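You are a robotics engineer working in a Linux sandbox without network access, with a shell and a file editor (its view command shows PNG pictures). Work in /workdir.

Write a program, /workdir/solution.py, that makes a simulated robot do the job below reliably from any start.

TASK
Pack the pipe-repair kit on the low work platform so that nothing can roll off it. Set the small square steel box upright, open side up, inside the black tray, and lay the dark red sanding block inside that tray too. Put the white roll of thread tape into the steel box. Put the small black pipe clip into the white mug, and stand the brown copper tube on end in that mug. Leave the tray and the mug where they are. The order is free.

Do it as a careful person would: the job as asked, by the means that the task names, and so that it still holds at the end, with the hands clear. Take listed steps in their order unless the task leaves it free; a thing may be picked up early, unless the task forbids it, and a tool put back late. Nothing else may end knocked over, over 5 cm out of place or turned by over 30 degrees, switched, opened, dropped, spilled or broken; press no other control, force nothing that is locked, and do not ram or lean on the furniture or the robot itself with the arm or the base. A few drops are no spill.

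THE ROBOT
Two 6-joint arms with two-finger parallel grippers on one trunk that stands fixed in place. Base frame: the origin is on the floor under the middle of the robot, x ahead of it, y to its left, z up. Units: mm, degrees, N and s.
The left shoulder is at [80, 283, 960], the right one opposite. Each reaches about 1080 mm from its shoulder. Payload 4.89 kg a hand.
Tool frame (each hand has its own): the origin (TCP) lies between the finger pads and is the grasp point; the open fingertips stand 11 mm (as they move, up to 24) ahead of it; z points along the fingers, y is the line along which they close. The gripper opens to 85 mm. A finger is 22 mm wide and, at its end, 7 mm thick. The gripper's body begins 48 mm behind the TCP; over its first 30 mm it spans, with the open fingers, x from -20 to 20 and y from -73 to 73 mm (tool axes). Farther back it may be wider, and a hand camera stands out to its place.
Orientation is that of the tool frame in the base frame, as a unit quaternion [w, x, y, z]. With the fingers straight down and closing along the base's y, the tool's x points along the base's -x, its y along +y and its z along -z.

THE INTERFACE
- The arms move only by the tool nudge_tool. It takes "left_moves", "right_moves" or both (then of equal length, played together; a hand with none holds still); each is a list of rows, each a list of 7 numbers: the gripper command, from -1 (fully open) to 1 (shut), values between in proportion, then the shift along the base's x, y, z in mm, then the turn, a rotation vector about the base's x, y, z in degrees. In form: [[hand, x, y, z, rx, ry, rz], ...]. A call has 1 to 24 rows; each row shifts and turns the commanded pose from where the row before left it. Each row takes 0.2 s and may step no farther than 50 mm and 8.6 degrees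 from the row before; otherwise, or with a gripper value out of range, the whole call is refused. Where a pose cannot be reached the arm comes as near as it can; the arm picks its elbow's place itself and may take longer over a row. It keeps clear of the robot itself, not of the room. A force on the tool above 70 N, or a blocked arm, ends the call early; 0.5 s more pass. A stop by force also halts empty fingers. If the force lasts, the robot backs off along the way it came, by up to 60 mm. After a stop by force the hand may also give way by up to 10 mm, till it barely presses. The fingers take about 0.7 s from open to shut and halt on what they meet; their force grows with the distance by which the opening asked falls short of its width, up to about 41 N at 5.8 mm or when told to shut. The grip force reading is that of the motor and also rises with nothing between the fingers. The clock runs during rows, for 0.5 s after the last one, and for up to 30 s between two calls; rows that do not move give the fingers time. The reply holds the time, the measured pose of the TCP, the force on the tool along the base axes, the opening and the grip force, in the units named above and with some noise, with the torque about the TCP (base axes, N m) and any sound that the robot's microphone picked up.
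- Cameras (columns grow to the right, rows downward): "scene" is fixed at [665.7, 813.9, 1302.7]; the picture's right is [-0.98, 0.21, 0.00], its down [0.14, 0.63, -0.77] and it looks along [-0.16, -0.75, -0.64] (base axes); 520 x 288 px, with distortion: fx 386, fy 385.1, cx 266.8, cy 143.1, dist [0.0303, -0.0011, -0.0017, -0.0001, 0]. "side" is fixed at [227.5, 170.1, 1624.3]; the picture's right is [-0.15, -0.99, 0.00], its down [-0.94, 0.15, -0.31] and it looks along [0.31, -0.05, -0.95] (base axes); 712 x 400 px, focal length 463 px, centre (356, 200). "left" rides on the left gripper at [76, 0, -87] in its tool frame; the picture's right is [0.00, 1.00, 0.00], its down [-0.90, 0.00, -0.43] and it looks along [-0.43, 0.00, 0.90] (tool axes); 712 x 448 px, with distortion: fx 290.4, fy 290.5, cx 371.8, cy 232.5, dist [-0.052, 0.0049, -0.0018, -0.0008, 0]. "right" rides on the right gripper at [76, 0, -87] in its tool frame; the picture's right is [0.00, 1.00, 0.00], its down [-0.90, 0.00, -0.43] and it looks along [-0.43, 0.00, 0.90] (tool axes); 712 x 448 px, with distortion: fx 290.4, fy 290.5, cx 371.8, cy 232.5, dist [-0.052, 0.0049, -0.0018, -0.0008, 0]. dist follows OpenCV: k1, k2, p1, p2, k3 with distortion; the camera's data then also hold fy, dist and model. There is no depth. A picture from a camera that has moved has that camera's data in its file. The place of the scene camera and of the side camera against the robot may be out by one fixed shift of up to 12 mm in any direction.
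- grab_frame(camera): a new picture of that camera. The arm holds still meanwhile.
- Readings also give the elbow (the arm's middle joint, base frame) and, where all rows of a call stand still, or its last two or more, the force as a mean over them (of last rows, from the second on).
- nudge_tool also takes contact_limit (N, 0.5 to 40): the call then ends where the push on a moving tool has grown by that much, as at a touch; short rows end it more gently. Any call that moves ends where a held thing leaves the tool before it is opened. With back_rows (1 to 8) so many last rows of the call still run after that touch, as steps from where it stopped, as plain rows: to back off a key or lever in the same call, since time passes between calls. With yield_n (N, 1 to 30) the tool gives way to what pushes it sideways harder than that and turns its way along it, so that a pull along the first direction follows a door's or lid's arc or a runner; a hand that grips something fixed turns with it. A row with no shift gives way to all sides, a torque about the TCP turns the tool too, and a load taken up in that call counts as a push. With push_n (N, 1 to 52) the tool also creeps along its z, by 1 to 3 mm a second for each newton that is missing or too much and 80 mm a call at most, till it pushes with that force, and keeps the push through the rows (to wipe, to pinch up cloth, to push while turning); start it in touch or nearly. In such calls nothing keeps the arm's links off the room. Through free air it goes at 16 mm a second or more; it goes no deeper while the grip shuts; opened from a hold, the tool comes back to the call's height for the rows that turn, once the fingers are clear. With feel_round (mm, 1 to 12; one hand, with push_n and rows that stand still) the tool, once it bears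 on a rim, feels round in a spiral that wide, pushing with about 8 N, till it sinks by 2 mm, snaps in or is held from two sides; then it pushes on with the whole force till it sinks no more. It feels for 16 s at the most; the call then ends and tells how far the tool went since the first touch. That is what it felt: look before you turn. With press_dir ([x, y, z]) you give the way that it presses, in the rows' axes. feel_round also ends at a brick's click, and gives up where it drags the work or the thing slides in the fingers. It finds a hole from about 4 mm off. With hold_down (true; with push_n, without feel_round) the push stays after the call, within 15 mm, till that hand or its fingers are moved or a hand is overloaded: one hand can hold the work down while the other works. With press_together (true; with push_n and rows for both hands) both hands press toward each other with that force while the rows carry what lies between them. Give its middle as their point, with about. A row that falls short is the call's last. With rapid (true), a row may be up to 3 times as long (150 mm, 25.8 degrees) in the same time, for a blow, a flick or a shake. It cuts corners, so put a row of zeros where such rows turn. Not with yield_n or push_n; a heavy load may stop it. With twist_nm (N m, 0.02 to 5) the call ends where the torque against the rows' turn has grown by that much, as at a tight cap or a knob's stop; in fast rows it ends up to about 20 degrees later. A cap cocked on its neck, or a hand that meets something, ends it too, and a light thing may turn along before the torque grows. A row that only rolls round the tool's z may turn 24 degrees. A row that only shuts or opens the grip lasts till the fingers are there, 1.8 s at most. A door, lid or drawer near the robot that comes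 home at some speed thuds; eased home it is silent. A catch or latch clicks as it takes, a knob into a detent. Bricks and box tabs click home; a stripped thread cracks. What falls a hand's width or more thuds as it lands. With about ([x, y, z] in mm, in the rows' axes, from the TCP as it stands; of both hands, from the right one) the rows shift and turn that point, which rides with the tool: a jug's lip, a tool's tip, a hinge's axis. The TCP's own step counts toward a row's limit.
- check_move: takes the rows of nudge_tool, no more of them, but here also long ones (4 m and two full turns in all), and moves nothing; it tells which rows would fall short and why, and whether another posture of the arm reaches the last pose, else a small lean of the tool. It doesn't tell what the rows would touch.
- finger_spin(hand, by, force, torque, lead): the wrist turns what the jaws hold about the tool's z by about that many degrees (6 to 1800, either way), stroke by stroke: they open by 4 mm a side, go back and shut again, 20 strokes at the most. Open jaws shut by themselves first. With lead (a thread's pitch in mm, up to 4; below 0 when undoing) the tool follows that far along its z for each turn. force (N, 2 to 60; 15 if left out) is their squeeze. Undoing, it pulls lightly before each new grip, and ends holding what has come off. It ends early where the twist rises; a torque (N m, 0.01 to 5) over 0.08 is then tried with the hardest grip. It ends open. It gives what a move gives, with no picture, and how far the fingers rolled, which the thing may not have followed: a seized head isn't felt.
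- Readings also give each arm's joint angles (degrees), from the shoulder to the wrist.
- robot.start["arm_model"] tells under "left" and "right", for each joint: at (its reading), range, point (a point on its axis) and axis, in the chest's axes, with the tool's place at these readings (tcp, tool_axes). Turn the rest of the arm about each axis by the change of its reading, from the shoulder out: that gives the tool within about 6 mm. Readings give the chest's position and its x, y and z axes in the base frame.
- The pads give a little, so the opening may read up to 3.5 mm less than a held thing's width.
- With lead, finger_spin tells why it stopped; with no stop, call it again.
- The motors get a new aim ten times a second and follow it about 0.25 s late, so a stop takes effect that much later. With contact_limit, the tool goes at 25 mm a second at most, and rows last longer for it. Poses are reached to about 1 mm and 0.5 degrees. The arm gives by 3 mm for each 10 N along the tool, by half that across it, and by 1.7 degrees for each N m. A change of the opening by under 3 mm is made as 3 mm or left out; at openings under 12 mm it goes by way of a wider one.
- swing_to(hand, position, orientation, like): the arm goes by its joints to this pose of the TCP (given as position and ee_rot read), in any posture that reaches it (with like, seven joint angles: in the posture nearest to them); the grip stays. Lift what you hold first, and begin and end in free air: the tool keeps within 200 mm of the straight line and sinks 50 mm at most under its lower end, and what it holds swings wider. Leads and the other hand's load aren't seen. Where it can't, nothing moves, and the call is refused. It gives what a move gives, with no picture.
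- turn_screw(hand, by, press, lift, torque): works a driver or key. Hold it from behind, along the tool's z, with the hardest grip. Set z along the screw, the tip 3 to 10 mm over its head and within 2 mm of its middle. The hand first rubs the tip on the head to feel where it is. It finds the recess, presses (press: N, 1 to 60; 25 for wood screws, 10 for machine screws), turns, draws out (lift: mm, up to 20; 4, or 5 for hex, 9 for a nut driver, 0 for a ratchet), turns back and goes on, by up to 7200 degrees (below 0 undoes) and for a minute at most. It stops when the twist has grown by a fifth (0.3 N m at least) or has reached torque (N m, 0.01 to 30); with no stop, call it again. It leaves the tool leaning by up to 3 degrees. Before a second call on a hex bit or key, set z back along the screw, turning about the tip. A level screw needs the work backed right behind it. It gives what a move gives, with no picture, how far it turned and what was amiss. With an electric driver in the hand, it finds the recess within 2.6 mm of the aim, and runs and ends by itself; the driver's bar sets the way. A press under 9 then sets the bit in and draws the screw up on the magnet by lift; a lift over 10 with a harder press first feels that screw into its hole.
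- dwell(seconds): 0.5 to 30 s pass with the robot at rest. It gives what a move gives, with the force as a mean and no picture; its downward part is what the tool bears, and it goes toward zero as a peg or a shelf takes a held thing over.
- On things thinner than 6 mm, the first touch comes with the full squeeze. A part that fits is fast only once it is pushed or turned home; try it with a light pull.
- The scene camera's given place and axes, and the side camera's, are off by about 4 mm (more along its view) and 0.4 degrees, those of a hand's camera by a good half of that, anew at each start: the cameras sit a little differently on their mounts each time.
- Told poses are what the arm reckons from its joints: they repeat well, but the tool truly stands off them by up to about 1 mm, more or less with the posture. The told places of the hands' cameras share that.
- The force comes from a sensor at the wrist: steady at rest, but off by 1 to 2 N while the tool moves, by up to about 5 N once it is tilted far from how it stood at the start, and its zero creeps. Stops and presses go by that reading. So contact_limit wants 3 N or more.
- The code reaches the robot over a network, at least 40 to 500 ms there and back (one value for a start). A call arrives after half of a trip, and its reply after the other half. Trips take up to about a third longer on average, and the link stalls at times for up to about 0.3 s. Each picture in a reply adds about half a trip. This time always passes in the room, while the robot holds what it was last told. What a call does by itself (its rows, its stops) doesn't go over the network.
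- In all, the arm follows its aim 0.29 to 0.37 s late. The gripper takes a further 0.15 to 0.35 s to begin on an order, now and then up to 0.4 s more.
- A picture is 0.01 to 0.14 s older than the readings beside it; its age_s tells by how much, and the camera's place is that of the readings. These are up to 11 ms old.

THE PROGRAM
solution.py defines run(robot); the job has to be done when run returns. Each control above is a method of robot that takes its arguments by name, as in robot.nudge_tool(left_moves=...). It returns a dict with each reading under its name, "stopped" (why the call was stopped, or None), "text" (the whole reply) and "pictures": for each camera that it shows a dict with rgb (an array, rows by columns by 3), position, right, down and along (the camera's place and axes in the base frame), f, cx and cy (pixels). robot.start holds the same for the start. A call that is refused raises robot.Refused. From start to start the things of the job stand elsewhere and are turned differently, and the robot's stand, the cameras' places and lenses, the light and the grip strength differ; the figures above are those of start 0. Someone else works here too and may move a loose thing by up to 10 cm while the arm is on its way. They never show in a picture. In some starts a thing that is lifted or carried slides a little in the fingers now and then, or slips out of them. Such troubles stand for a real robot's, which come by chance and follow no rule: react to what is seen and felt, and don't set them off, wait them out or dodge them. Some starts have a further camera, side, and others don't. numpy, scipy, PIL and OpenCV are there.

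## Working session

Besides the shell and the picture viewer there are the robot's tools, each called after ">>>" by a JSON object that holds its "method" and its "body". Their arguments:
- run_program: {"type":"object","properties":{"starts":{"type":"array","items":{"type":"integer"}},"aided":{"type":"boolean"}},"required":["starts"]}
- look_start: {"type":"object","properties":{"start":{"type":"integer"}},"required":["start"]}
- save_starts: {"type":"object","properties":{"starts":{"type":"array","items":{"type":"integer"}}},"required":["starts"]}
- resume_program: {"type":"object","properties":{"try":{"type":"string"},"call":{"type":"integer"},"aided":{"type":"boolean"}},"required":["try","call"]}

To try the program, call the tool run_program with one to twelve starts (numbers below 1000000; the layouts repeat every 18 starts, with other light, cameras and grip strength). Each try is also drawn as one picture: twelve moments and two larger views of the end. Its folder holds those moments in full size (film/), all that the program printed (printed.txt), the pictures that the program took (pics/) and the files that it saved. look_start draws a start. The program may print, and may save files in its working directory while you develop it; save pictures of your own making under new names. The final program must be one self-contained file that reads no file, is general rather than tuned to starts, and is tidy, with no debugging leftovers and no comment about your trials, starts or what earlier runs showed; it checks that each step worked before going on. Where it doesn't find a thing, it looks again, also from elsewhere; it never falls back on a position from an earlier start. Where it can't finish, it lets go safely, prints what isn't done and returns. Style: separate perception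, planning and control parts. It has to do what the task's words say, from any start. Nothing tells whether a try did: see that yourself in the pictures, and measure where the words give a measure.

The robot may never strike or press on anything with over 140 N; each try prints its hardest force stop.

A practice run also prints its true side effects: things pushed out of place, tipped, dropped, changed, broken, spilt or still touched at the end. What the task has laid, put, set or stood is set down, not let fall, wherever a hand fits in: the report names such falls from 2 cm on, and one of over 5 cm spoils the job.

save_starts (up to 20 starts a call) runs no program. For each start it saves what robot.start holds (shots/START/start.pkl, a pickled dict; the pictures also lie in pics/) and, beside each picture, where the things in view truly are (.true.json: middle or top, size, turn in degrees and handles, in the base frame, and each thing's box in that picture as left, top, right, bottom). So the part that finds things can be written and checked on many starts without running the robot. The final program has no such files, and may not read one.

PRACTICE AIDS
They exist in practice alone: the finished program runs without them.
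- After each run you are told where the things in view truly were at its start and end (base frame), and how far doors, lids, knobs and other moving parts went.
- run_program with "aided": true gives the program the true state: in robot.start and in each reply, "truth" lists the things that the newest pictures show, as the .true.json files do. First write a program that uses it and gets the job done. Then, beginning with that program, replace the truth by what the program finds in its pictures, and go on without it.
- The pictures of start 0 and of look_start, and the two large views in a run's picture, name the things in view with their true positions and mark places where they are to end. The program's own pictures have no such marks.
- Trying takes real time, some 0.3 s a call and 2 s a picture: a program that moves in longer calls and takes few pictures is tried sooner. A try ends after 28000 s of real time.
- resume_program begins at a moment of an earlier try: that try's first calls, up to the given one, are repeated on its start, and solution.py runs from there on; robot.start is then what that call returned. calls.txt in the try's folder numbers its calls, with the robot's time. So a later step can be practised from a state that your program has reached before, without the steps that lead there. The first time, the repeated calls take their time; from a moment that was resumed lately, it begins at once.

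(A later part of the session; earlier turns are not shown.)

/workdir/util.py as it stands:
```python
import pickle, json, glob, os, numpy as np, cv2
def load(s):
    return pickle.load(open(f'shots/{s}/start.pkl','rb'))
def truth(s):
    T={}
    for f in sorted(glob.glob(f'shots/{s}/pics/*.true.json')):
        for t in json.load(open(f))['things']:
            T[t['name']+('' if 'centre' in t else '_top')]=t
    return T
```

View /workdir/view/m0.jpg

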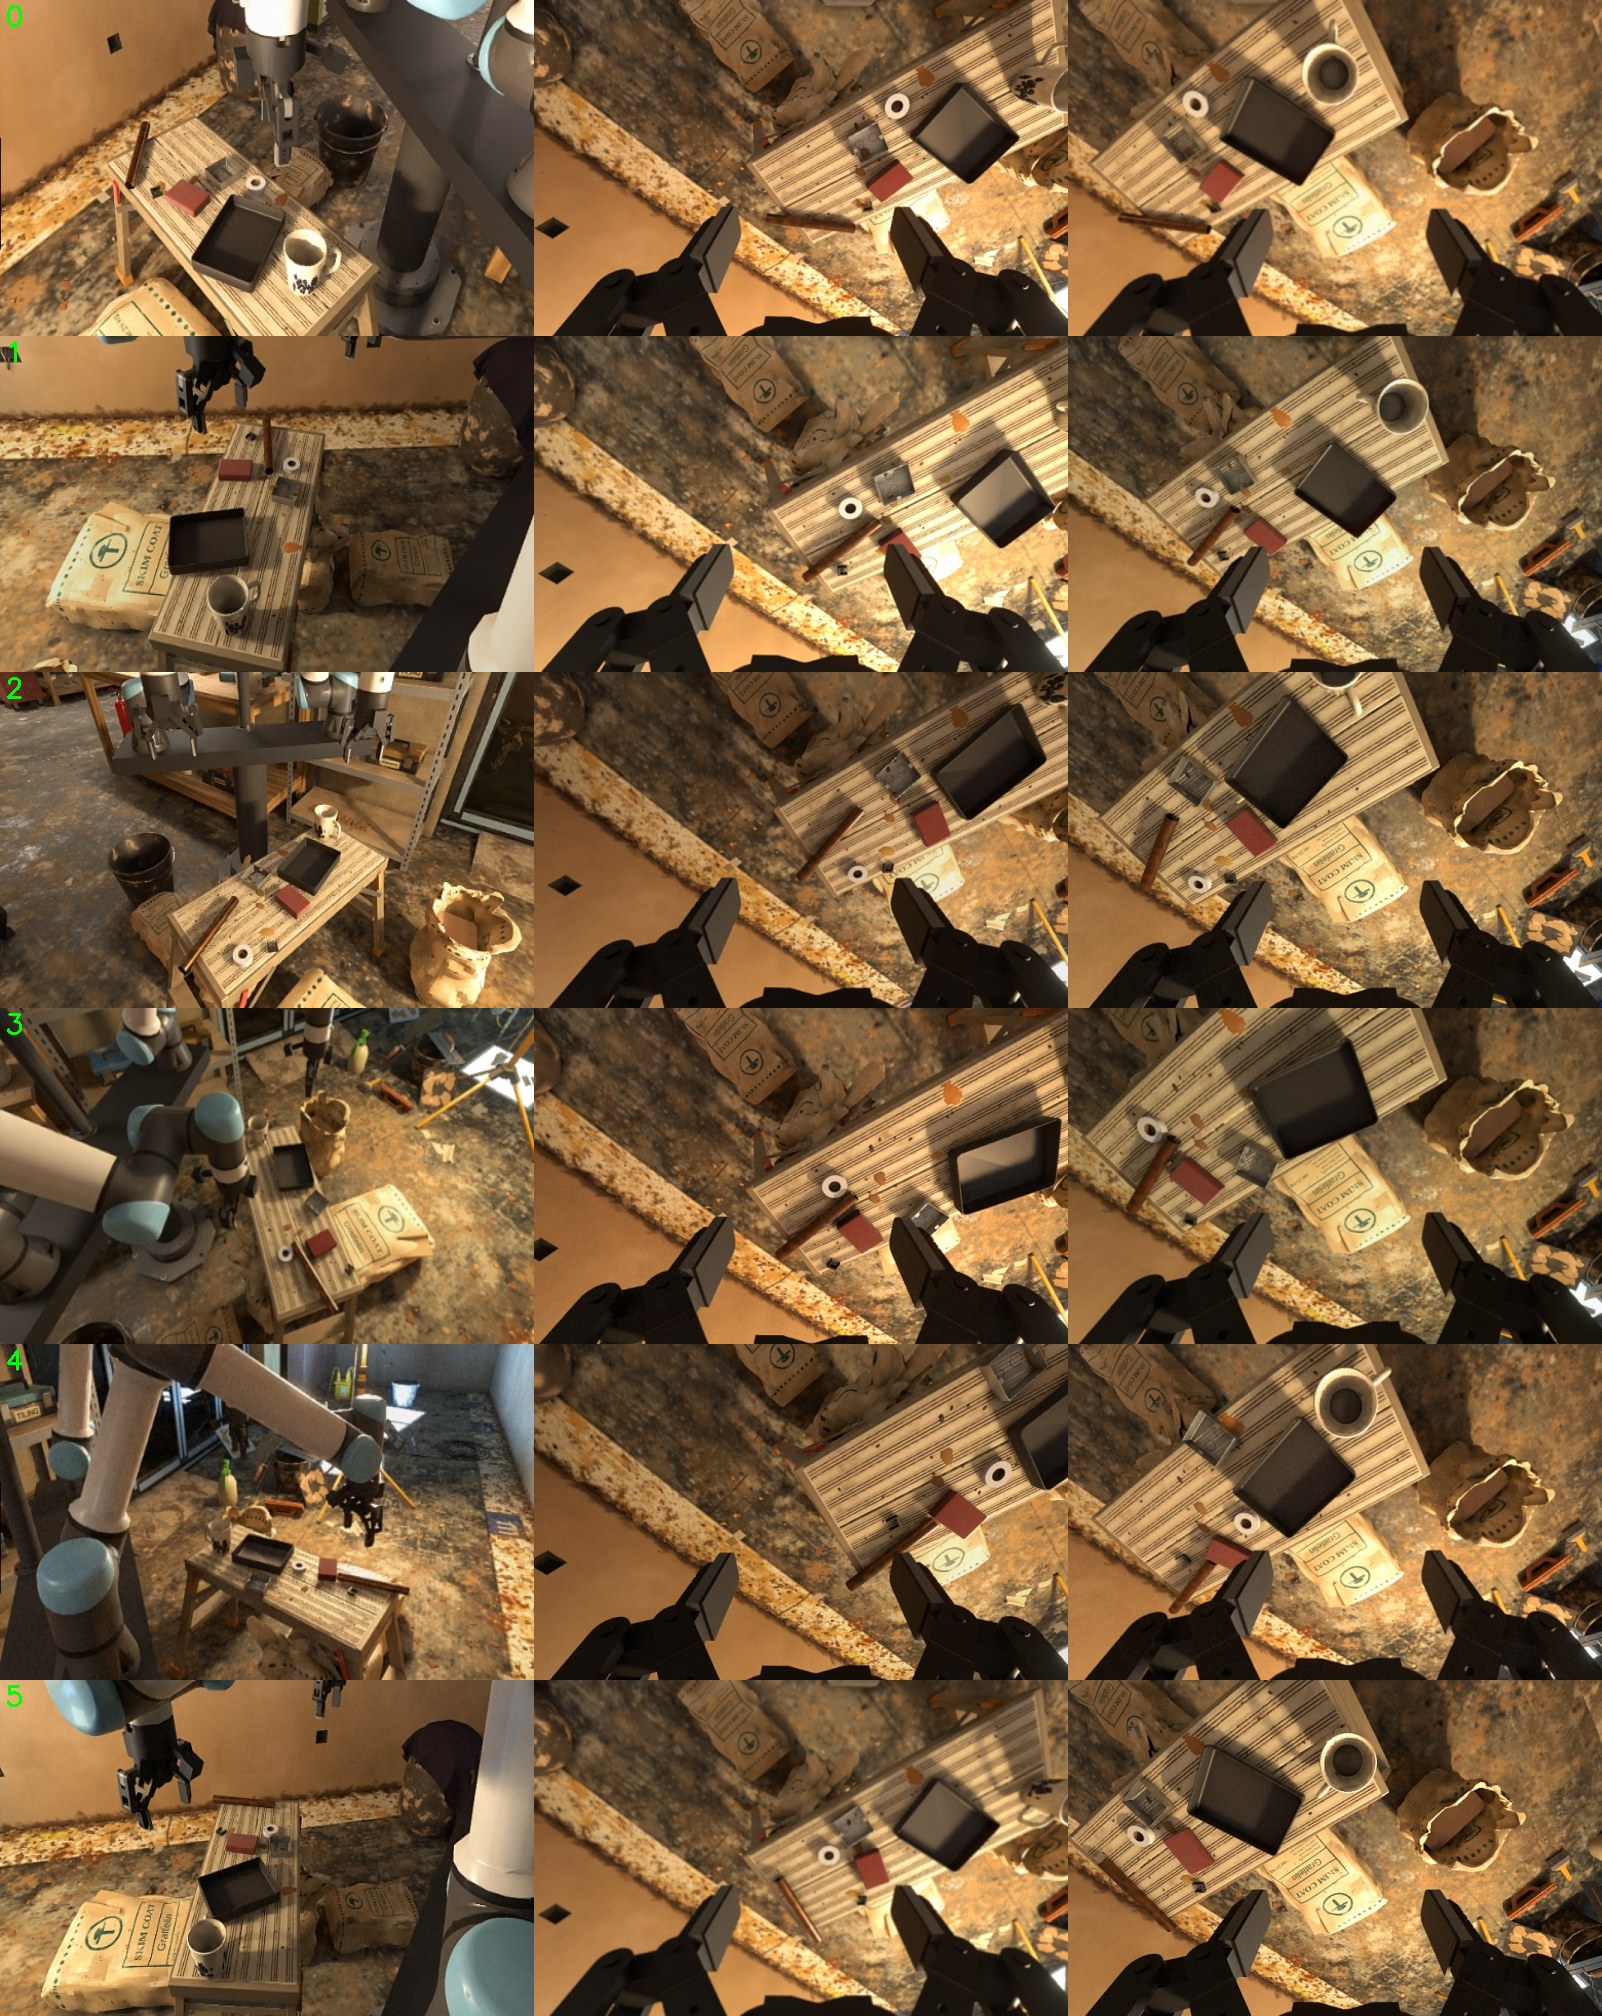

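View /workdir/view/m1.jpg

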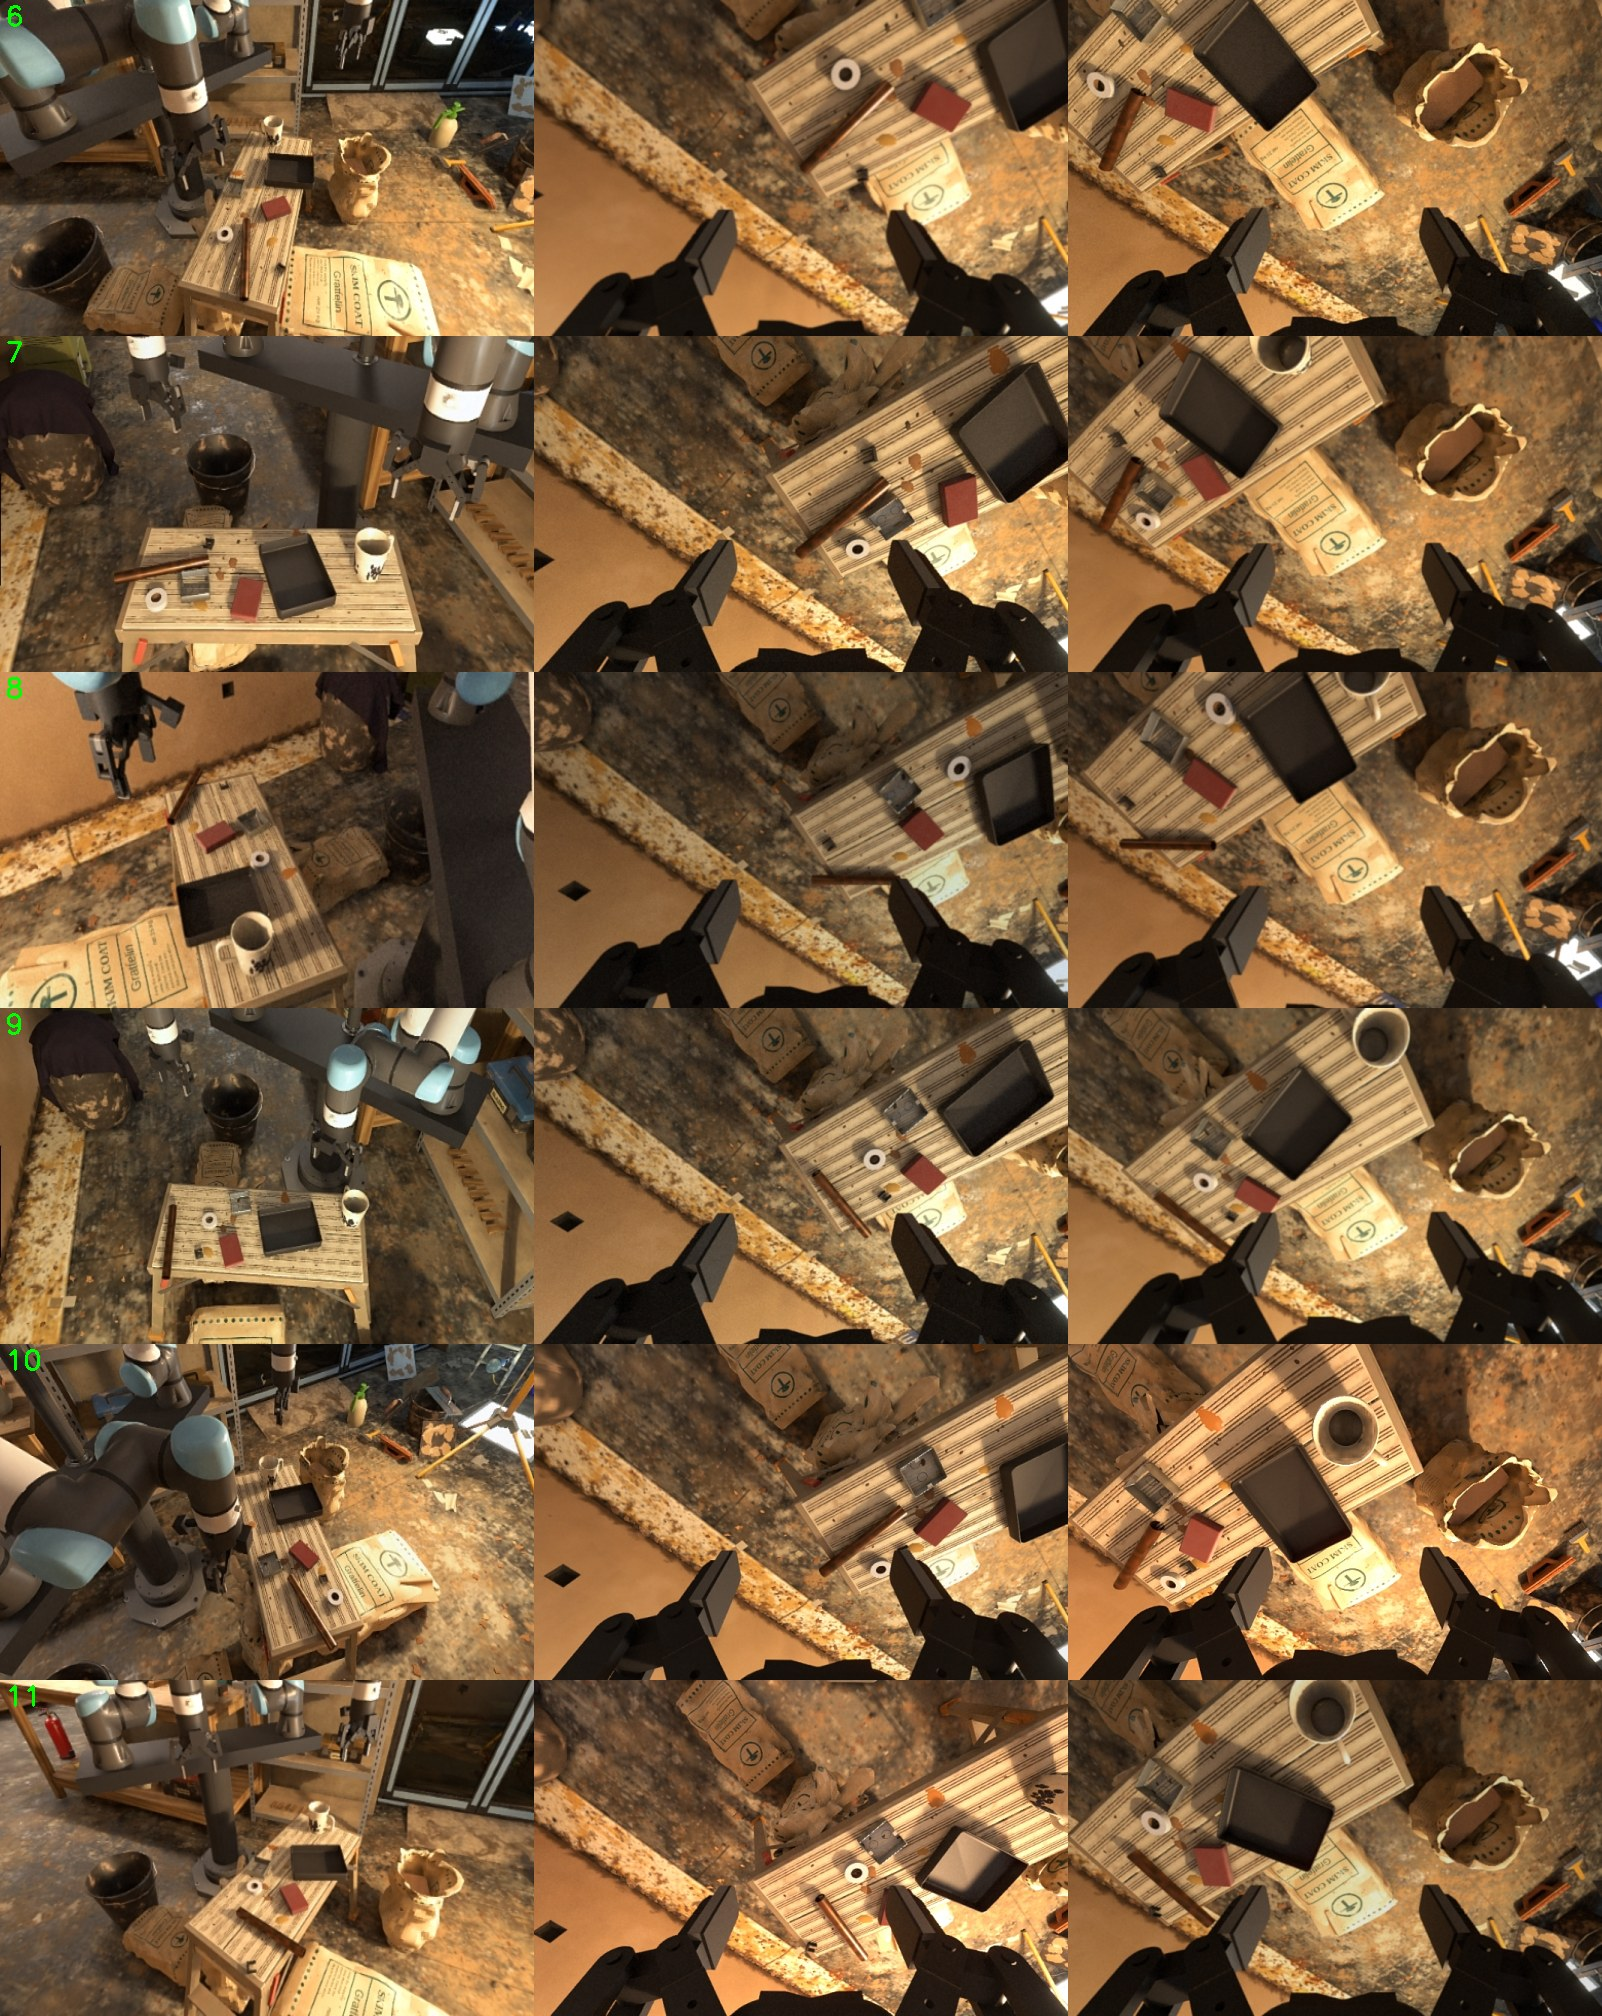

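```bash
cd /workdir && cat > devlib.py <<'EOF'
import numpy as np, pickle, json
from scipy.spatial.transform import Rotation as Rot
DOWN=np.array([[-1.,0,0],[0,1,0],[0,0,-1]])
def Rz(a): return Rot.from_euler('z',a,degrees=True).as_matrix()
def Ry(a): return Rot.from_euler('y',a,degrees=True).as_matrix()
class Dev:
    def __init__(s,robot):
        s.r=robot; s.last=robot.start; s.grip={'left':-1,'right':-1}; s.n=0; s.shots=[]
        s.T={}; s.upd(robot.start)
    def upd(s,rep):
        if 'left_position' in rep: s.last=rep
        t=rep.get('truth')
        if t:
            for x in (t['things'] if isinstance(t,dict) and 'things' in t else t):
                if isinstance(x,dict): s.T[x['name']+('' if 'centre' in x else '_top')]=x
        return rep
    def pose(s,h):
        q=s.last[h+'_ee_rot']
        return np.array(s.last[h+'_position'],float),Rot.from_quat([q[1],q[2],q[3],q[0]]).as_matrix()
    def rows(s,h,p,R,step=45,g=None):
        p0,R0=s.pose(h); R=R0 if R is None else R
        d=np.array(p)-p0; w=Rot.from_matrix(R@R0.T).as_rotvec(degrees=True)
        n=int(max(1,np.ceil(np.linalg.norm(d)/step),np.ceil(np.linalg.norm(w)/8)))
        return [[s.grip[h] if g is None else g,*map(float,d/n),*map(float,w/n)]]*n
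    def move(s,h,p,R=None,step=45,**kw):
        rows=s.rows(h,p,R,step)
        for i in range(0,len(rows),24):
            rep=s.upd(s.r.nudge_tool(**{h+'_moves':rows[i:i+24]},**kw))
            if rep['stopped']: print('STOP',rep['stopped']); break
        return rep
    def jaw(s,h,gap,n=3):
        s.grip[h]=float(np.clip(1-2*gap/85,-1,1))
        return s.upd(s.r.nudge_tool(**{h+'_moves':[[s.grip[h],0,0,0,0,0,0]]*n}))
    def shot(s,c,tag=''):
        rep=s.upd(s.r.grab_frame(camera=c)); p=rep['pictures'][c]
        s.shots.append(dict(tag=tag,cam=c,pic=p,read={k:v for k,v in s.last.items() if k not in('pictures','text','arm_model')},truth=dict(s.T)))
        return rep
    def save(s): pickle.dump(s.shots,open('shots.pkl','wb'))
EOF
cat devlib.py > solution.py; cat >> solution.py <<'EOF'
def run(robot):
    d=Dev(robot)
    print(type(robot.start.get('truth')), str(robot.start.get('truth'))[:300])
    rep=robot.check_move(right_moves=[[-1,500,0,-350,0,0,0]]); print(rep)
    rep=robot.check_move(right_moves=[[-1,100,0,-100,0,0,0]]); print(rep)
    T=dict(d.T)
    for h,name,hh in (('right','steel back box',60),('right','thread tape roll',45),('right','abrasive block',70),('right','20 mm black clip',35),('right','tarnished copper pipe',110)):
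        c=np.array(T[name]['centre'])
        p,R=d.pose(h)
        d.move(h,[c[0]-10,c[1],720],DOWN)
        rep=d.move(h,[c[0]-10,c[1],569+hh+10],DOWN)
        if name.startswith('steel'): print({k:v for k,v in rep.items() if k not in('pictures','truth')}, rep['pictures'].keys())
        rep=d.shot(h,name)
        if name.startswith('steel'): print({k:v for k,v in rep.items() if k not in('pictures','truth')})
        if name.startswith('20'):
            for a in (60,-60):
                d.move(h,[c[0]-10,c[1],569+hh+10],Rz(a)@DOWN); d.shot(h,name)
        d.move(h,[c[0]-10,c[1],720],DOWN)
    d.move('right',[550,-250,900],DOWN)
    h='left'
    c=np.array(T['site mug_top']['top'])
    d.move(h,[c[0]+50,c[1],730],DOWN); d.shot(h,'mug')
    d.move(h,[c[0]-110,c[1],730],DOWN); d.shot(h,'mug')
    c=np.array(T['paperwork tray']['centre'])
    d.move(h,[c[0],c[1],730],DOWN); d.shot(h,'tray')
    d.save()
EOF
```

```text
(no output)
```

>>> {"method": "run_program", "body": {"starts": [0], "aided": true}}

```text
start 0: the program ran to its end; ended at 35 s after 33 calls; force stops 0; side effects: none; picture: runs/002_start0/film.png
truly, at the start (base frame, mm): steel back box middle [616.0, -11.0, 581.0], turned 120.0 degrees; tray top [600.0, 209.0, 573.0], turned 55.0 degrees; abrasive block middle [715.0, 54.0, 581.0], turned -45.0 degrees; thread tape roll middle [536.0, 44.0, 577.0], turned -65.0 degrees; steel back box top [616.0, -11.0, 572.0], turned 120.0 degrees; 20 mm black clip middle [794.0, 10.0, 575.0], turned 106.0 degrees; site mug top [484.0, 327.0, 575.0], turned 176.0 degrees; tarnished copper pipe middle [844.0, -139.0, 582.0], turned -98.0 degrees; patterned mug middle [466.0, 329.0, 622.0], turned 176.0 degrees; paperwork tray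 middle [600.0, 209.0, 586.0], turned 55.0 degrees
truly, at the end (base frame, mm): steel back box middle [616.0, -11.0, 581.0], turned 120.0 degrees; tray top [600.0, 209.0, 573.0], turned 55.0 degrees; abrasive block middle [715.0, 54.0, 581.0], turned -45.0 degrees; thread tape roll middle [536.0, 44.0, 577.0], turned -65.0 degrees; steel back box top [616.0, -11.0, 572.0], turned 120.0 degrees; 20 mm black clip middle [794.0, 10.0, 575.0], turned 106.0 degrees; site mug top [484.0, 327.0, 575.0], turned 176.0 degrees; tarnished copper pipe middle [844.0, -139.0, 582.0], turned -98.0 degrees; paperwork tray middle [600.0, 209.0, 586.0], turned 55.0 degrees; patterned mug middle [466.0, 329.0, 622.0], turned 176.0 degrees; hop-up platform middle [622.0, 92.0, 285.0], turned -60.0 degrees
 {'name': 'steel back box', 'top': [616.0, -11.0, 572.0], 'size': [62.0, 62.0], 'yaw': 120.0}, {'name': '20 mm black clip', 'centre': [794.0, 10.0, 575.0], 'size': [28.0, 26.0, 12.0], 'yaw': 106.0, 'tilt': 0, 'foot_top_z': [569.0, 581.0]}, {'name': 'site mug', 'top': [484.0, 327.0, 575.0], 'size': [44.0, 44.0], 'yaw': 176.0}, {'name': 'tarnished copper pipe', 'centre': [844.0, -139.0, 582.0], 'size': [240.0, 28.0, 27.0], 'yaw': -98.0, 'tilt': 0, 'foot_top_z': [569.0, 595.0]}, {'name': 'patterned mug', 'centre': [466.0, 329.0, 622.0], 'size': [125.0, 86.0, 105.0], 'yaw': 176.0, 'tilt': 0, 'foot_top_z': [569.0, 674.0], 'handles': [[411.0, 332.0, 629.0]]}, {'name': 'paperwork tray', 'centre': [600.0, 209.0, 586.0], 'size': [200.0, 150.0, 35.0], 'yaw': 55.0, 'tilt': 0, 'foot_top_z': [569.0, 604.0]}], 'pictures': {}}
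{'stopped': None, 'text': "clock: 3.5\nleft_position: [553.7, 355.0, 950.1]\nleft_ee_rot: [0.0, 0.0, 1.0, 0.0]\nleft_ft_force: [0.1, 0.0, -0.5]\nleft_wrist_torque: [0.01, 0.02, -0.01]\nleft_finger_gap: 85.2\nleft_grip_force: 0.1\nleft_joint angles: [-8.1, 5.0, 0.0, 114.1, 119.1, 90.0, -8.1]\nleft_elbow: [98.1, 417.9, 1382.9]\nright_position: [606.2, -11.4, 639.5]\nright_ee_rot: [0.0, 0.0, 1.0, 0.0]\nright_ft_force: [0.4, 0.3, 0.4]\nright_wrist_torque: [-0.06, 0.05, 0.01]\nright_finger_gap: 85.2\nright_grip_force: 0.1\nright_joint angles: [25.5, 54.8, 0.0, 90.8, 145.5, 90.0, 25.5]\nright_elbow: [370.9, -264.0, 1204.9]\nright joints allow a turn about the tool's z of: [150.0, -200.0]\nchest position: [-0.0, 0.1, 960.1]\nchest axes: [[1.0, 0.0, -0.0001], [0.0, 1.0, 0.0], [0.0001, 0.0, 1.0]]", 'clock': 3.5, 'left_position': [553.7, 355.0, 950.1], 'left_ee_rot': [0.0, 0.0, 1.0, 0.0], 'left_ft_force': [0.1, 0.0, -0.5], 'left_wrist_torque': [0.01, 0.02, -0.01], 'left_finger_gap': 85.2, 'left_grip_force': 0.1, 'left_joint angles': [-8.1, 5.0, 0.0, 114.1, 119.1, 90.0, -8.1], 'left_elbow': [98.1, 417.9, 1382.9], 'right_position': [606.2, -11.4, 639.5], 'right_ee_rot': [0.0, 0.0, 1.0, 0.0], 'right_ft_force': [0.4, 0.3, 0.4], 'right_wrist_torque': [-0.06, 0.05, 0.01], 'right_finger_gap': 85.2, 'right_grip_force': 0.1, 'right_joint angles': [25.5, 54.8, 0.0, 90.8, 145.5, 90.0, 25.5], 'right_elbow': [370.9, -264.0, 1204.9], "right joints allow a turn about the tool's z of": [150.0, -200.0], 'chest position': [-0.0, 0.1, 960.1], 'chest axes': [[1.0, 0.0, -0.0001], [0.0, 1.0, 0.0], [0.0001, 0.0, 1.0]]} dict_keys([])
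{'stopped': None, 'text': 'taken', 'taken': ''}
```

```bash
cd /workdir; ls runs runs/002_start0 runs/002_start0/pics; head -c 2500 runs/002_start0/printed.txt | cut -c1-700; cat runs/002_start0/calls.txt | cut -c1-150 | head -12
python3 -c "
import pickle,cv2,numpy as np
S=pickle.load(open('runs/002_start0/shots.pkl','rb'))
ims=[s['pic']['rgb'][...,::-1] for s in S]
print(len(ims))
cv2.imwrite('view/a.jpg',np.vstack([np.hstack(ims[0:2]),np.hstack(ims[2:4]),np.hstack([ims[6],ims[7]])]),[1,92])
"
```

```text
runs:
002_start0

runs/002_start0:
calls.txt
film
film.png
pics
printed.txt
shots.pkl
solution.py

runs/002_start0/pics:
000_left.json
000_left.png
000_right.json
000_right.png
000_scene.json
000_scene.png
000_side.json
000_side.png
005_right.json
005_right.png
010_right.json
010_right.png
015_right.json
015_right.png
019_right.json
019_right.png
022_right.json
022_right.png
024_right.json
024_right.png
029_right.json
029_right.png
034_left.json
034_left.png
036_left.json
036_left.png
039_left.json
039_left.png
<class 'list'> [{'name': 'steel back box', 'centre': [616.0, -11.0, 581.0], 'size': [72.0, 72.0, 25.0], 'yaw': 120.0, 'tilt': 0, 'foot_top_z': [569.0, 594.0]}, {'name': 'tray', 'top': [600.0, 209.0, 573.0], 'size': [194.0, 144.0], 'yaw': 55.0}, {'name': 'abrasive block', 'centre': [715.0, 54.0, 581.0], 'size': [10
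{'stopped': None, 'text': 'right hand would fall short: row 1 (row 1: joint 3 at its end (1 is at the shoulder); short by 126.0 mm and 0.0 degrees; no clear posture reaches the last pose from here)', 'right hand would fall short': 'row 1 (row 1: joint 3 at its end (1 is at the shoulder); short by 126.0 mm and 0.0 degrees; no clear posture reaches the last pose from here)', 'truth': [{'name': 'steel back box', 'centre': [616.0, -11.0, 581.0], 'size': [72.0, 72.0, 25.0], 'yaw': 120.0, 'tilt': 0, 'foot_top_z': [569.0, 594.0]}, {'name': 'tray', 'top': [600.0, 209.0, 573.0], 'size': [194.0, 144.0], 'yaw': 55.0}, {'name': 'abrasive block', 'centre': [715.0, 54.0, 581.0], 'size': [100.0, 65.0, 25.0
{'stopped': None, 'text': 'every row is in reach', 'every row is in reach': '', 'truth': [{'name': 'steel back box', 'centre': [616.0, -11.0, 581.0], 'size': [72.0, 72.0, 25.0], 'yaw': 120.0, 'tilt': 0, 'foot_top_z': [569.0, 594.0]}, {'name': 'tray', 'top': [600.0, 209.0, 573.0], 'size': [194.0, 144.0], 'yaw': 55.0}, {'name': 'abrasive block', 'centre': [715.0, 54.0, 581.0], 'size': [100.0, 65.0, 25.0], 'yaw': -45.0, 'tilt': 0, 'foot_top_z': [569.0, 594
1 0.2 s check_move
2 0.3 s check_move
3 2.4 s nudge_tool
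4 3.5 s nudge_tool
5 3.6 s grab_frame
6 4.7 s nudge_tool
7 6.0 s nudge_tool
8 7.4 s nudge_tool
9 7.4 s grab_frame
10 8.8 s nudge_tool
11 10.3 s nudge_tool
12 11.4 s nudge_tool
10
```

View /workdir/view/a.jpg

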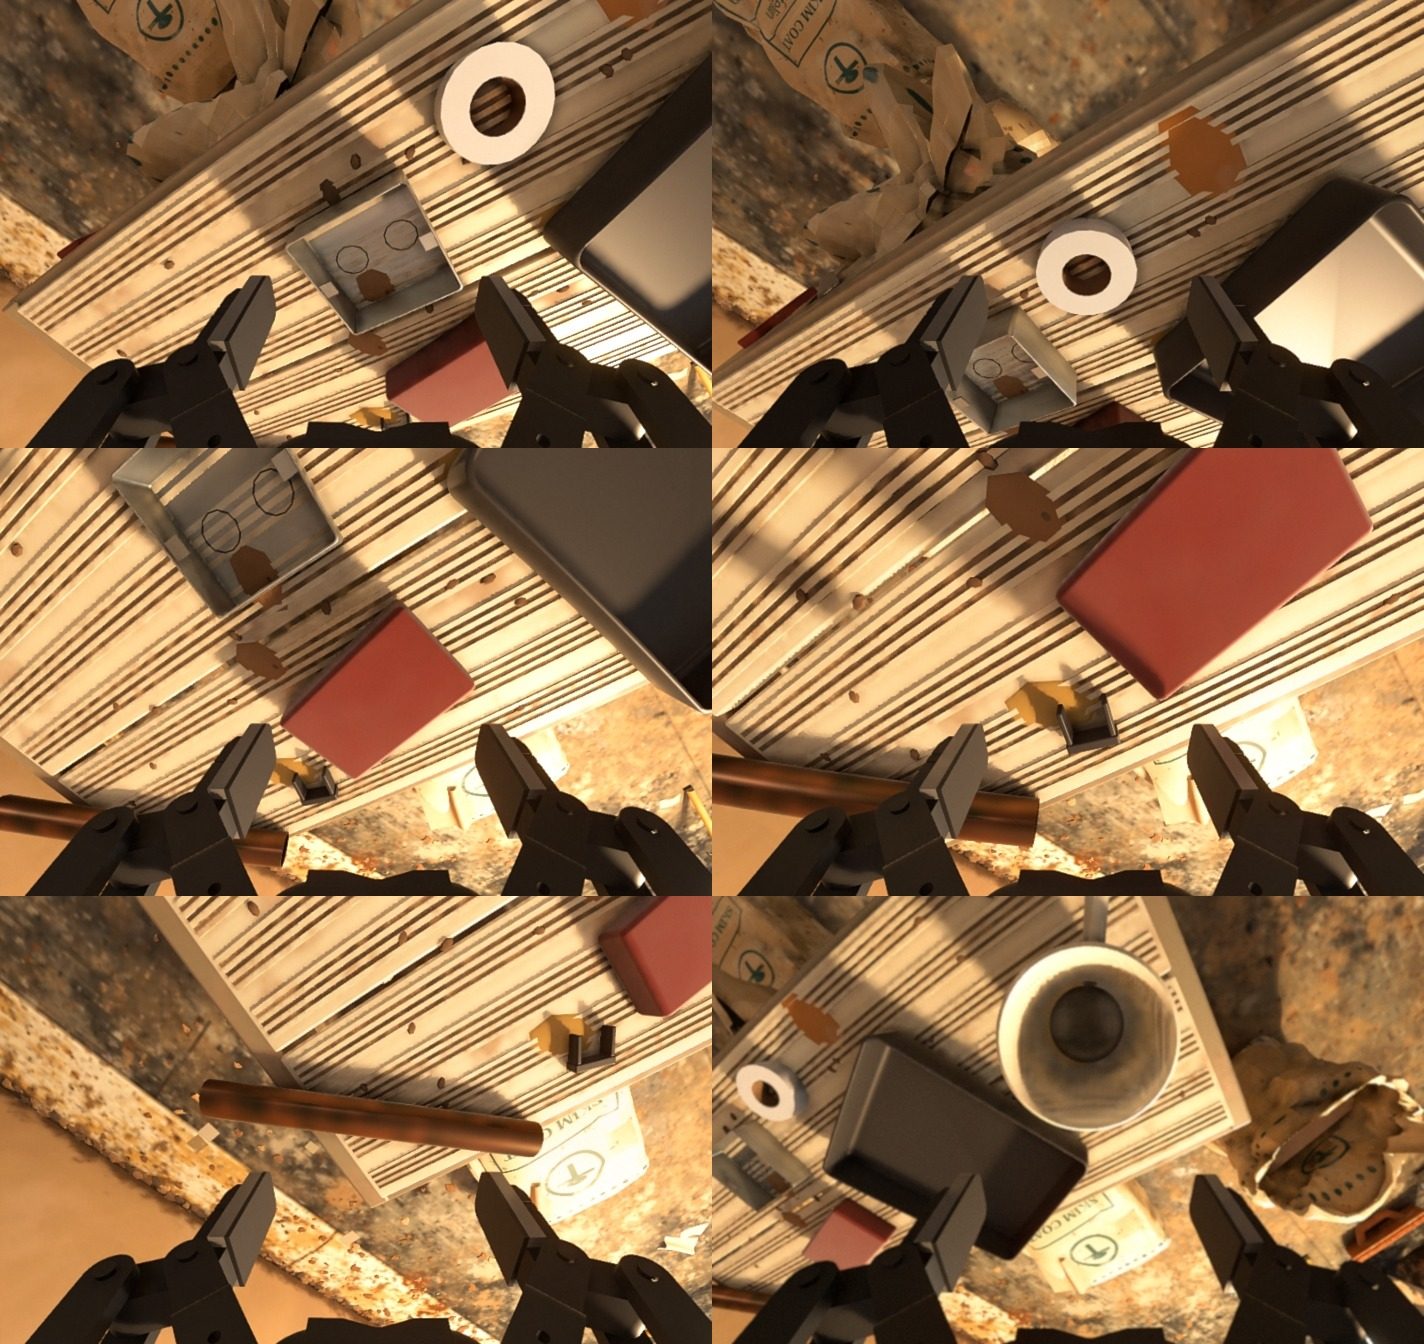

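```bash
cd /workdir && cat >> util.py <<'EOF'
def project(p,P):
    P=np.asarray(P,float); d=P-p['position']
    z=d@p['along']; x=d@p['right']/z; y=d@p['down']/z
    k1,k2,p1,p2,k3=p.get('dist',np.zeros(5)); r2=x*x+y*y
    g=1+r2*(k1+r2*(k2+r2*k3))
    xd=x*g+2*p1*x*y+p2*(r2+2*x*x); yd=y*g+p1*(r2+2*y*y)+2*p2*x*y
    return np.stack([p['f']*xd+p['cx'],p.get('fy',p['f'])*yd+p['cy']],-1)
def ortho(p,c,z,half,res,yaw=0):
    a=np.arange(-half,half,res)+res/2
    u,v=np.meshgrid(a,-a); ca,sa=np.cos(np.radians(yaw)),np.sin(np.radians(yaw))
    P=np.stack([c[0]+u*ca-v*sa,c[1]+u*sa+v*ca,np.full_like(u,z)],-1)
    q=project(p,P).astype(np.float32)
    return cv2.remap(p['rgb'],q[...,0],q[...,1],cv2.INTER_CUBIC)
def grid(im,half,res,step=10):
    im=im.copy(); n=im.shape[0]
    for a in np.arange(-(half//step)*step,half+.1,step):
        for b in np.arange(-(half//step)*step,half+.1,step):
            cv2.circle(im,(int((a+half)/res),int((b+half)/res)),1,(0,255,255) if a or b else (0,255,0),-1)
    return im
EOF
python3 -c "
from util import *
S=pickle.load(open('runs/002_start0/shots.pkl','rb'))
r1=[grid(ortho(S[i]['pic'],(794,10),581,25,.125,106),25,.125,5) for i in (3,4,5,6)]
r1=[np.clip(255*(i/255.)**.6,0,255).astype(np.uint8) for i in r1]
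r2=[grid(ortho(S[i]['pic'],(616,-11),594,50,.25,120),50,.25) for i in (0,2)]+[grid(ortho(S[1]['pic'],(536,44),585,50,.25),50,.25),grid(ortho(S[7]['pic'],(484,327),674,50,.25),50,.25)]
r3=[cv2.resize(S[i]['pic']['rgb'],(635,400)) for i in (8,9)]+[grid(ortho(S[7]['pic'],(484,327),575,50,.25),50,.25)[:,:330]]
cv2.imwrite('view/a.jpg',np.vstack([np.hstack(r1),np.hstack(r2),np.hstack(r3)])[...,::-1],[1,92])
"
```

```text
(no output)
```

View /workdir/view/a.jpg

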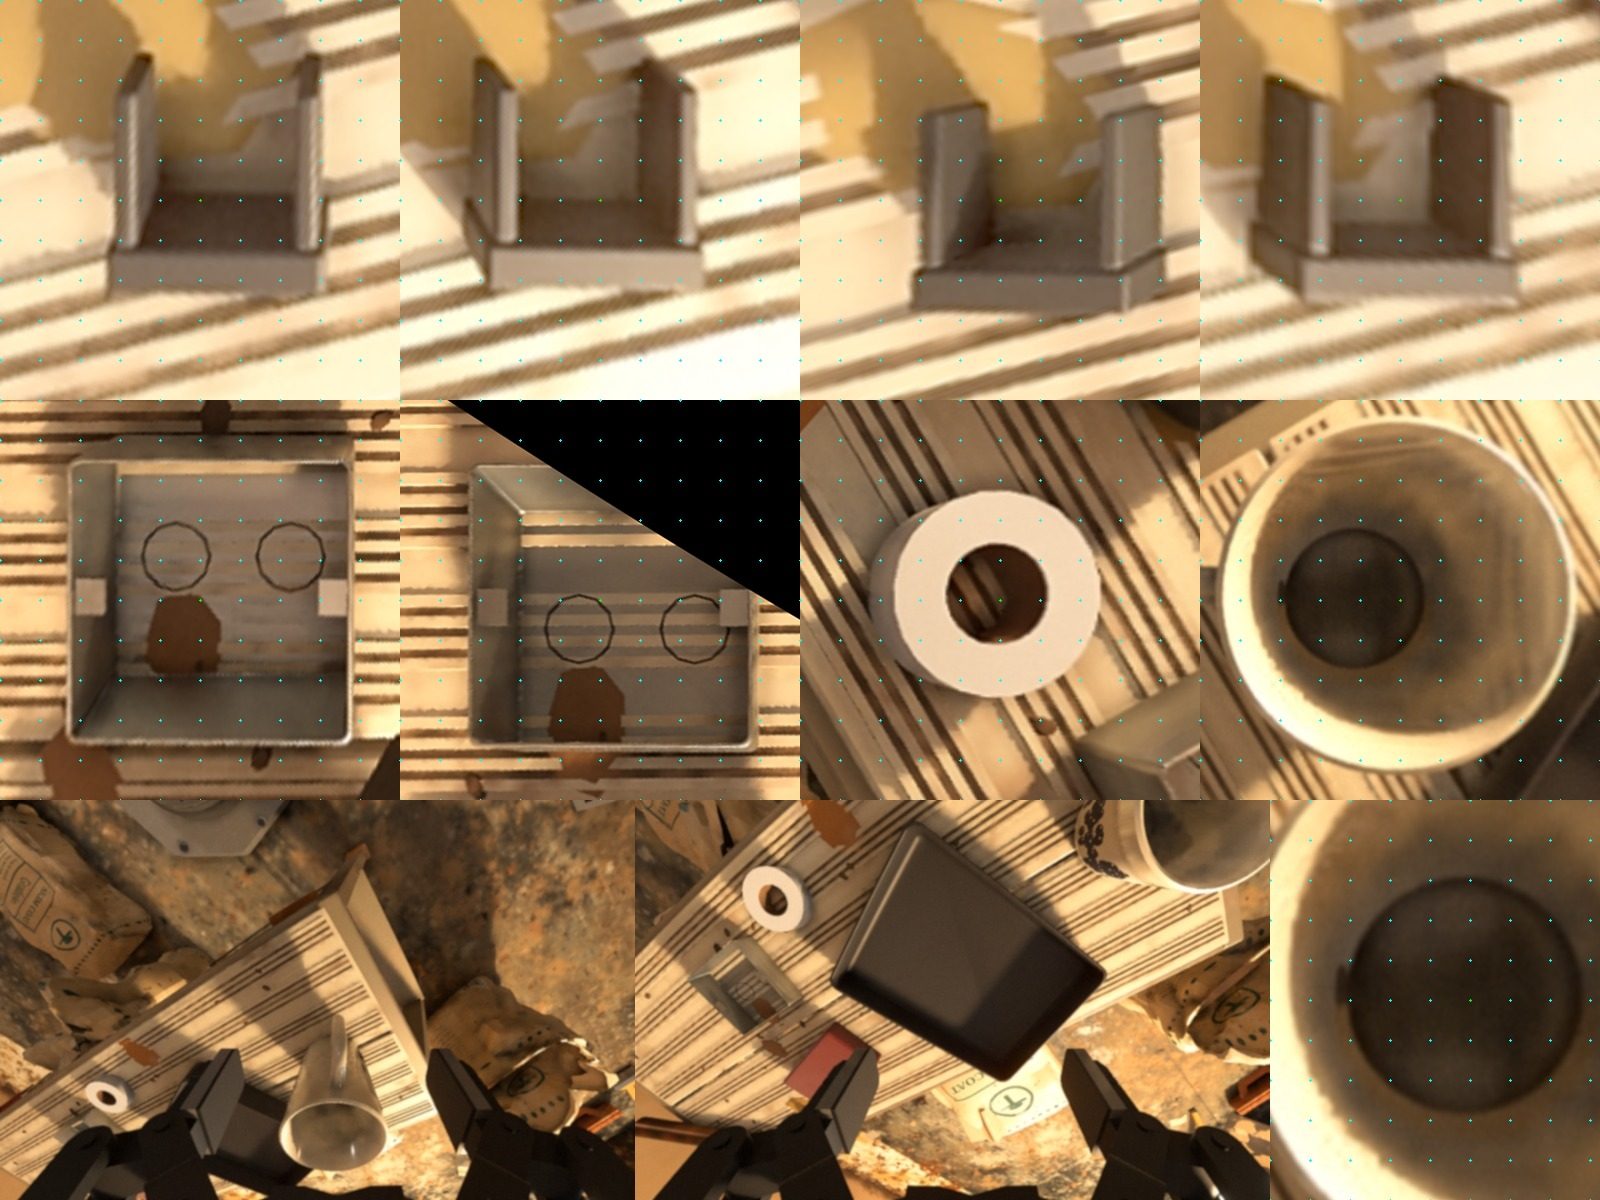

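```bash
cd /workdir && cat devlib.py > solution.py; cat >> solution.py <<'EOF'
def tip(g): return 11+np.sqrt(57.5**2-(g/2-5.7)**2)-np.sqrt(57.5**2-(42.6-5.7)**2)
def run(robot):
    d=Dev(robot); T=dict(d.T)
    def st(h,tag): print(tag,d.last[h+'_position'],'gap',d.last[h+'_finger_gap'],'gf',d.last[h+'_grip_force'],'F',d.last[h+'_ft_force'],d.last[h+'_wrist_torque'],d.last['stopped'],flush=True)
    h='left'
    # platform touch with shut, half and open fingers
    c=np.array([700,120.,0]); c=np.array([560,90.,0])
    c=np.array([450,420.,0])
    h='right'; d.move('left',[450,550,950],DOWN)
    c=np.array([720,-110.,0])
    for g in (85,50,26,0):
        d.move(h,[c[0],c[1],605],DOWN); d.jaw(h,g)
        d.move(h,[c[0],c[1],570],DOWN,step=2.5,contact_limit=4); st(h,'touch %d tip %.1f'%(g,tip(g)))
    d.move(h,[c[0],c[1],660],DOWN)
    # clip wall grip
    c=np.array(T['20 mm black clip']['centre']); yaw=T['20 mm black clip']['yaw']
    ex=Rz(yaw)[:,0]; ey=Rz(yaw)[:,1]
    R=Rz(yaw-90)@DOWN
    q=c+ex*11+ey*6
    d.jaw(h,13); d.move(h,[q[0],q[1],660],R); d.move(h,[q[0],q[1],612],R); st(h,'above'); d.shot(h,'clip above')
    d.move(h,[q[0],q[1],569+24+4],R,step=2.5,contact_limit=4); st(h,'clip down'); d.shot(h,'clip down')
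    d.jaw(h,0); st(h,'clip shut')
    d.move(h,[q[0],q[1],740],R); st(h,'clip up'); d.shot(h,'clip up'); print(d.T['20 mm black clip'])
    m=np.array(T['site mug_top']['top'])
    R=Rz(50)@DOWN
    d.move(h,[m[0],m[1],740],R); st(h,'over mug'); d.move(h,[m[0],m[1],690],R); d.shot(h,'mug')
    d.move(h,[m[0],m[1],610],R,step=3.5,contact_limit=3); st(h,'in mug'); d.shot(h,'mug in'); print(d.T['20 mm black clip'],d.T['patterned mug'])
    p,_=d.pose(h); d.move(h,p+[0,0,8],R); d.jaw(h,12); st(h,'opened')
    d.move(h,[m[0],m[1],740],R); d.move(h,m+Rz(50)@[70,0,0]+[0,0,150],R); d.shot(h,'mug after'); print(d.T['20 mm black clip'],d.T['patterned mug'])
    # tape onto the box's lug
    c=np.array(T['thread tape roll']['centre']); b=np.array(T['steel back box']['centre']); yaw=T['steel back box']['yaw']
    d.jaw(h,70); R=Rz(yaw-135+0)@DOWN
    d.move(h,[c[0],c[1],730],R); d.move(h,[c[0],c[1],569+8+tip(52)],R,step=20); d.jaw(h,0); st(h,'tape shut')
    d.move(h,[c[0],c[1],650],R); q=b+Rz(yaw)@[4.0,0,0]
    d.move(h,[q[0],q[1],630],R); d.shot(h,'tape over')
    d.move(h,[q[0],q[1],585],R,step=2.5,contact_limit=3); st(h,'tape down (off 4)'); d.shot(h,'tape down'); print(d.T['thread tape roll'],d.T['steel back box'])
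    d.move(h,[q[0],q[1],630],R); q=b
    d.move(h,[q[0],q[1],630],R)
    d.move(h,[q[0],q[1],585],R,step=2.5,contact_limit=3); st(h,'tape down (off 0)'); d.shot(h,'tape down'); print(d.T['thread tape roll'],d.T['steel back box'])
    d.jaw(h,57); st(h,'open'); d.move(h,[q[0],q[1],680],R); d.shot(h,'tape after'); print(d.T['thread tape roll'],d.T['steel back box'])
    d.save()
EOF
```

```text
(no output)
```

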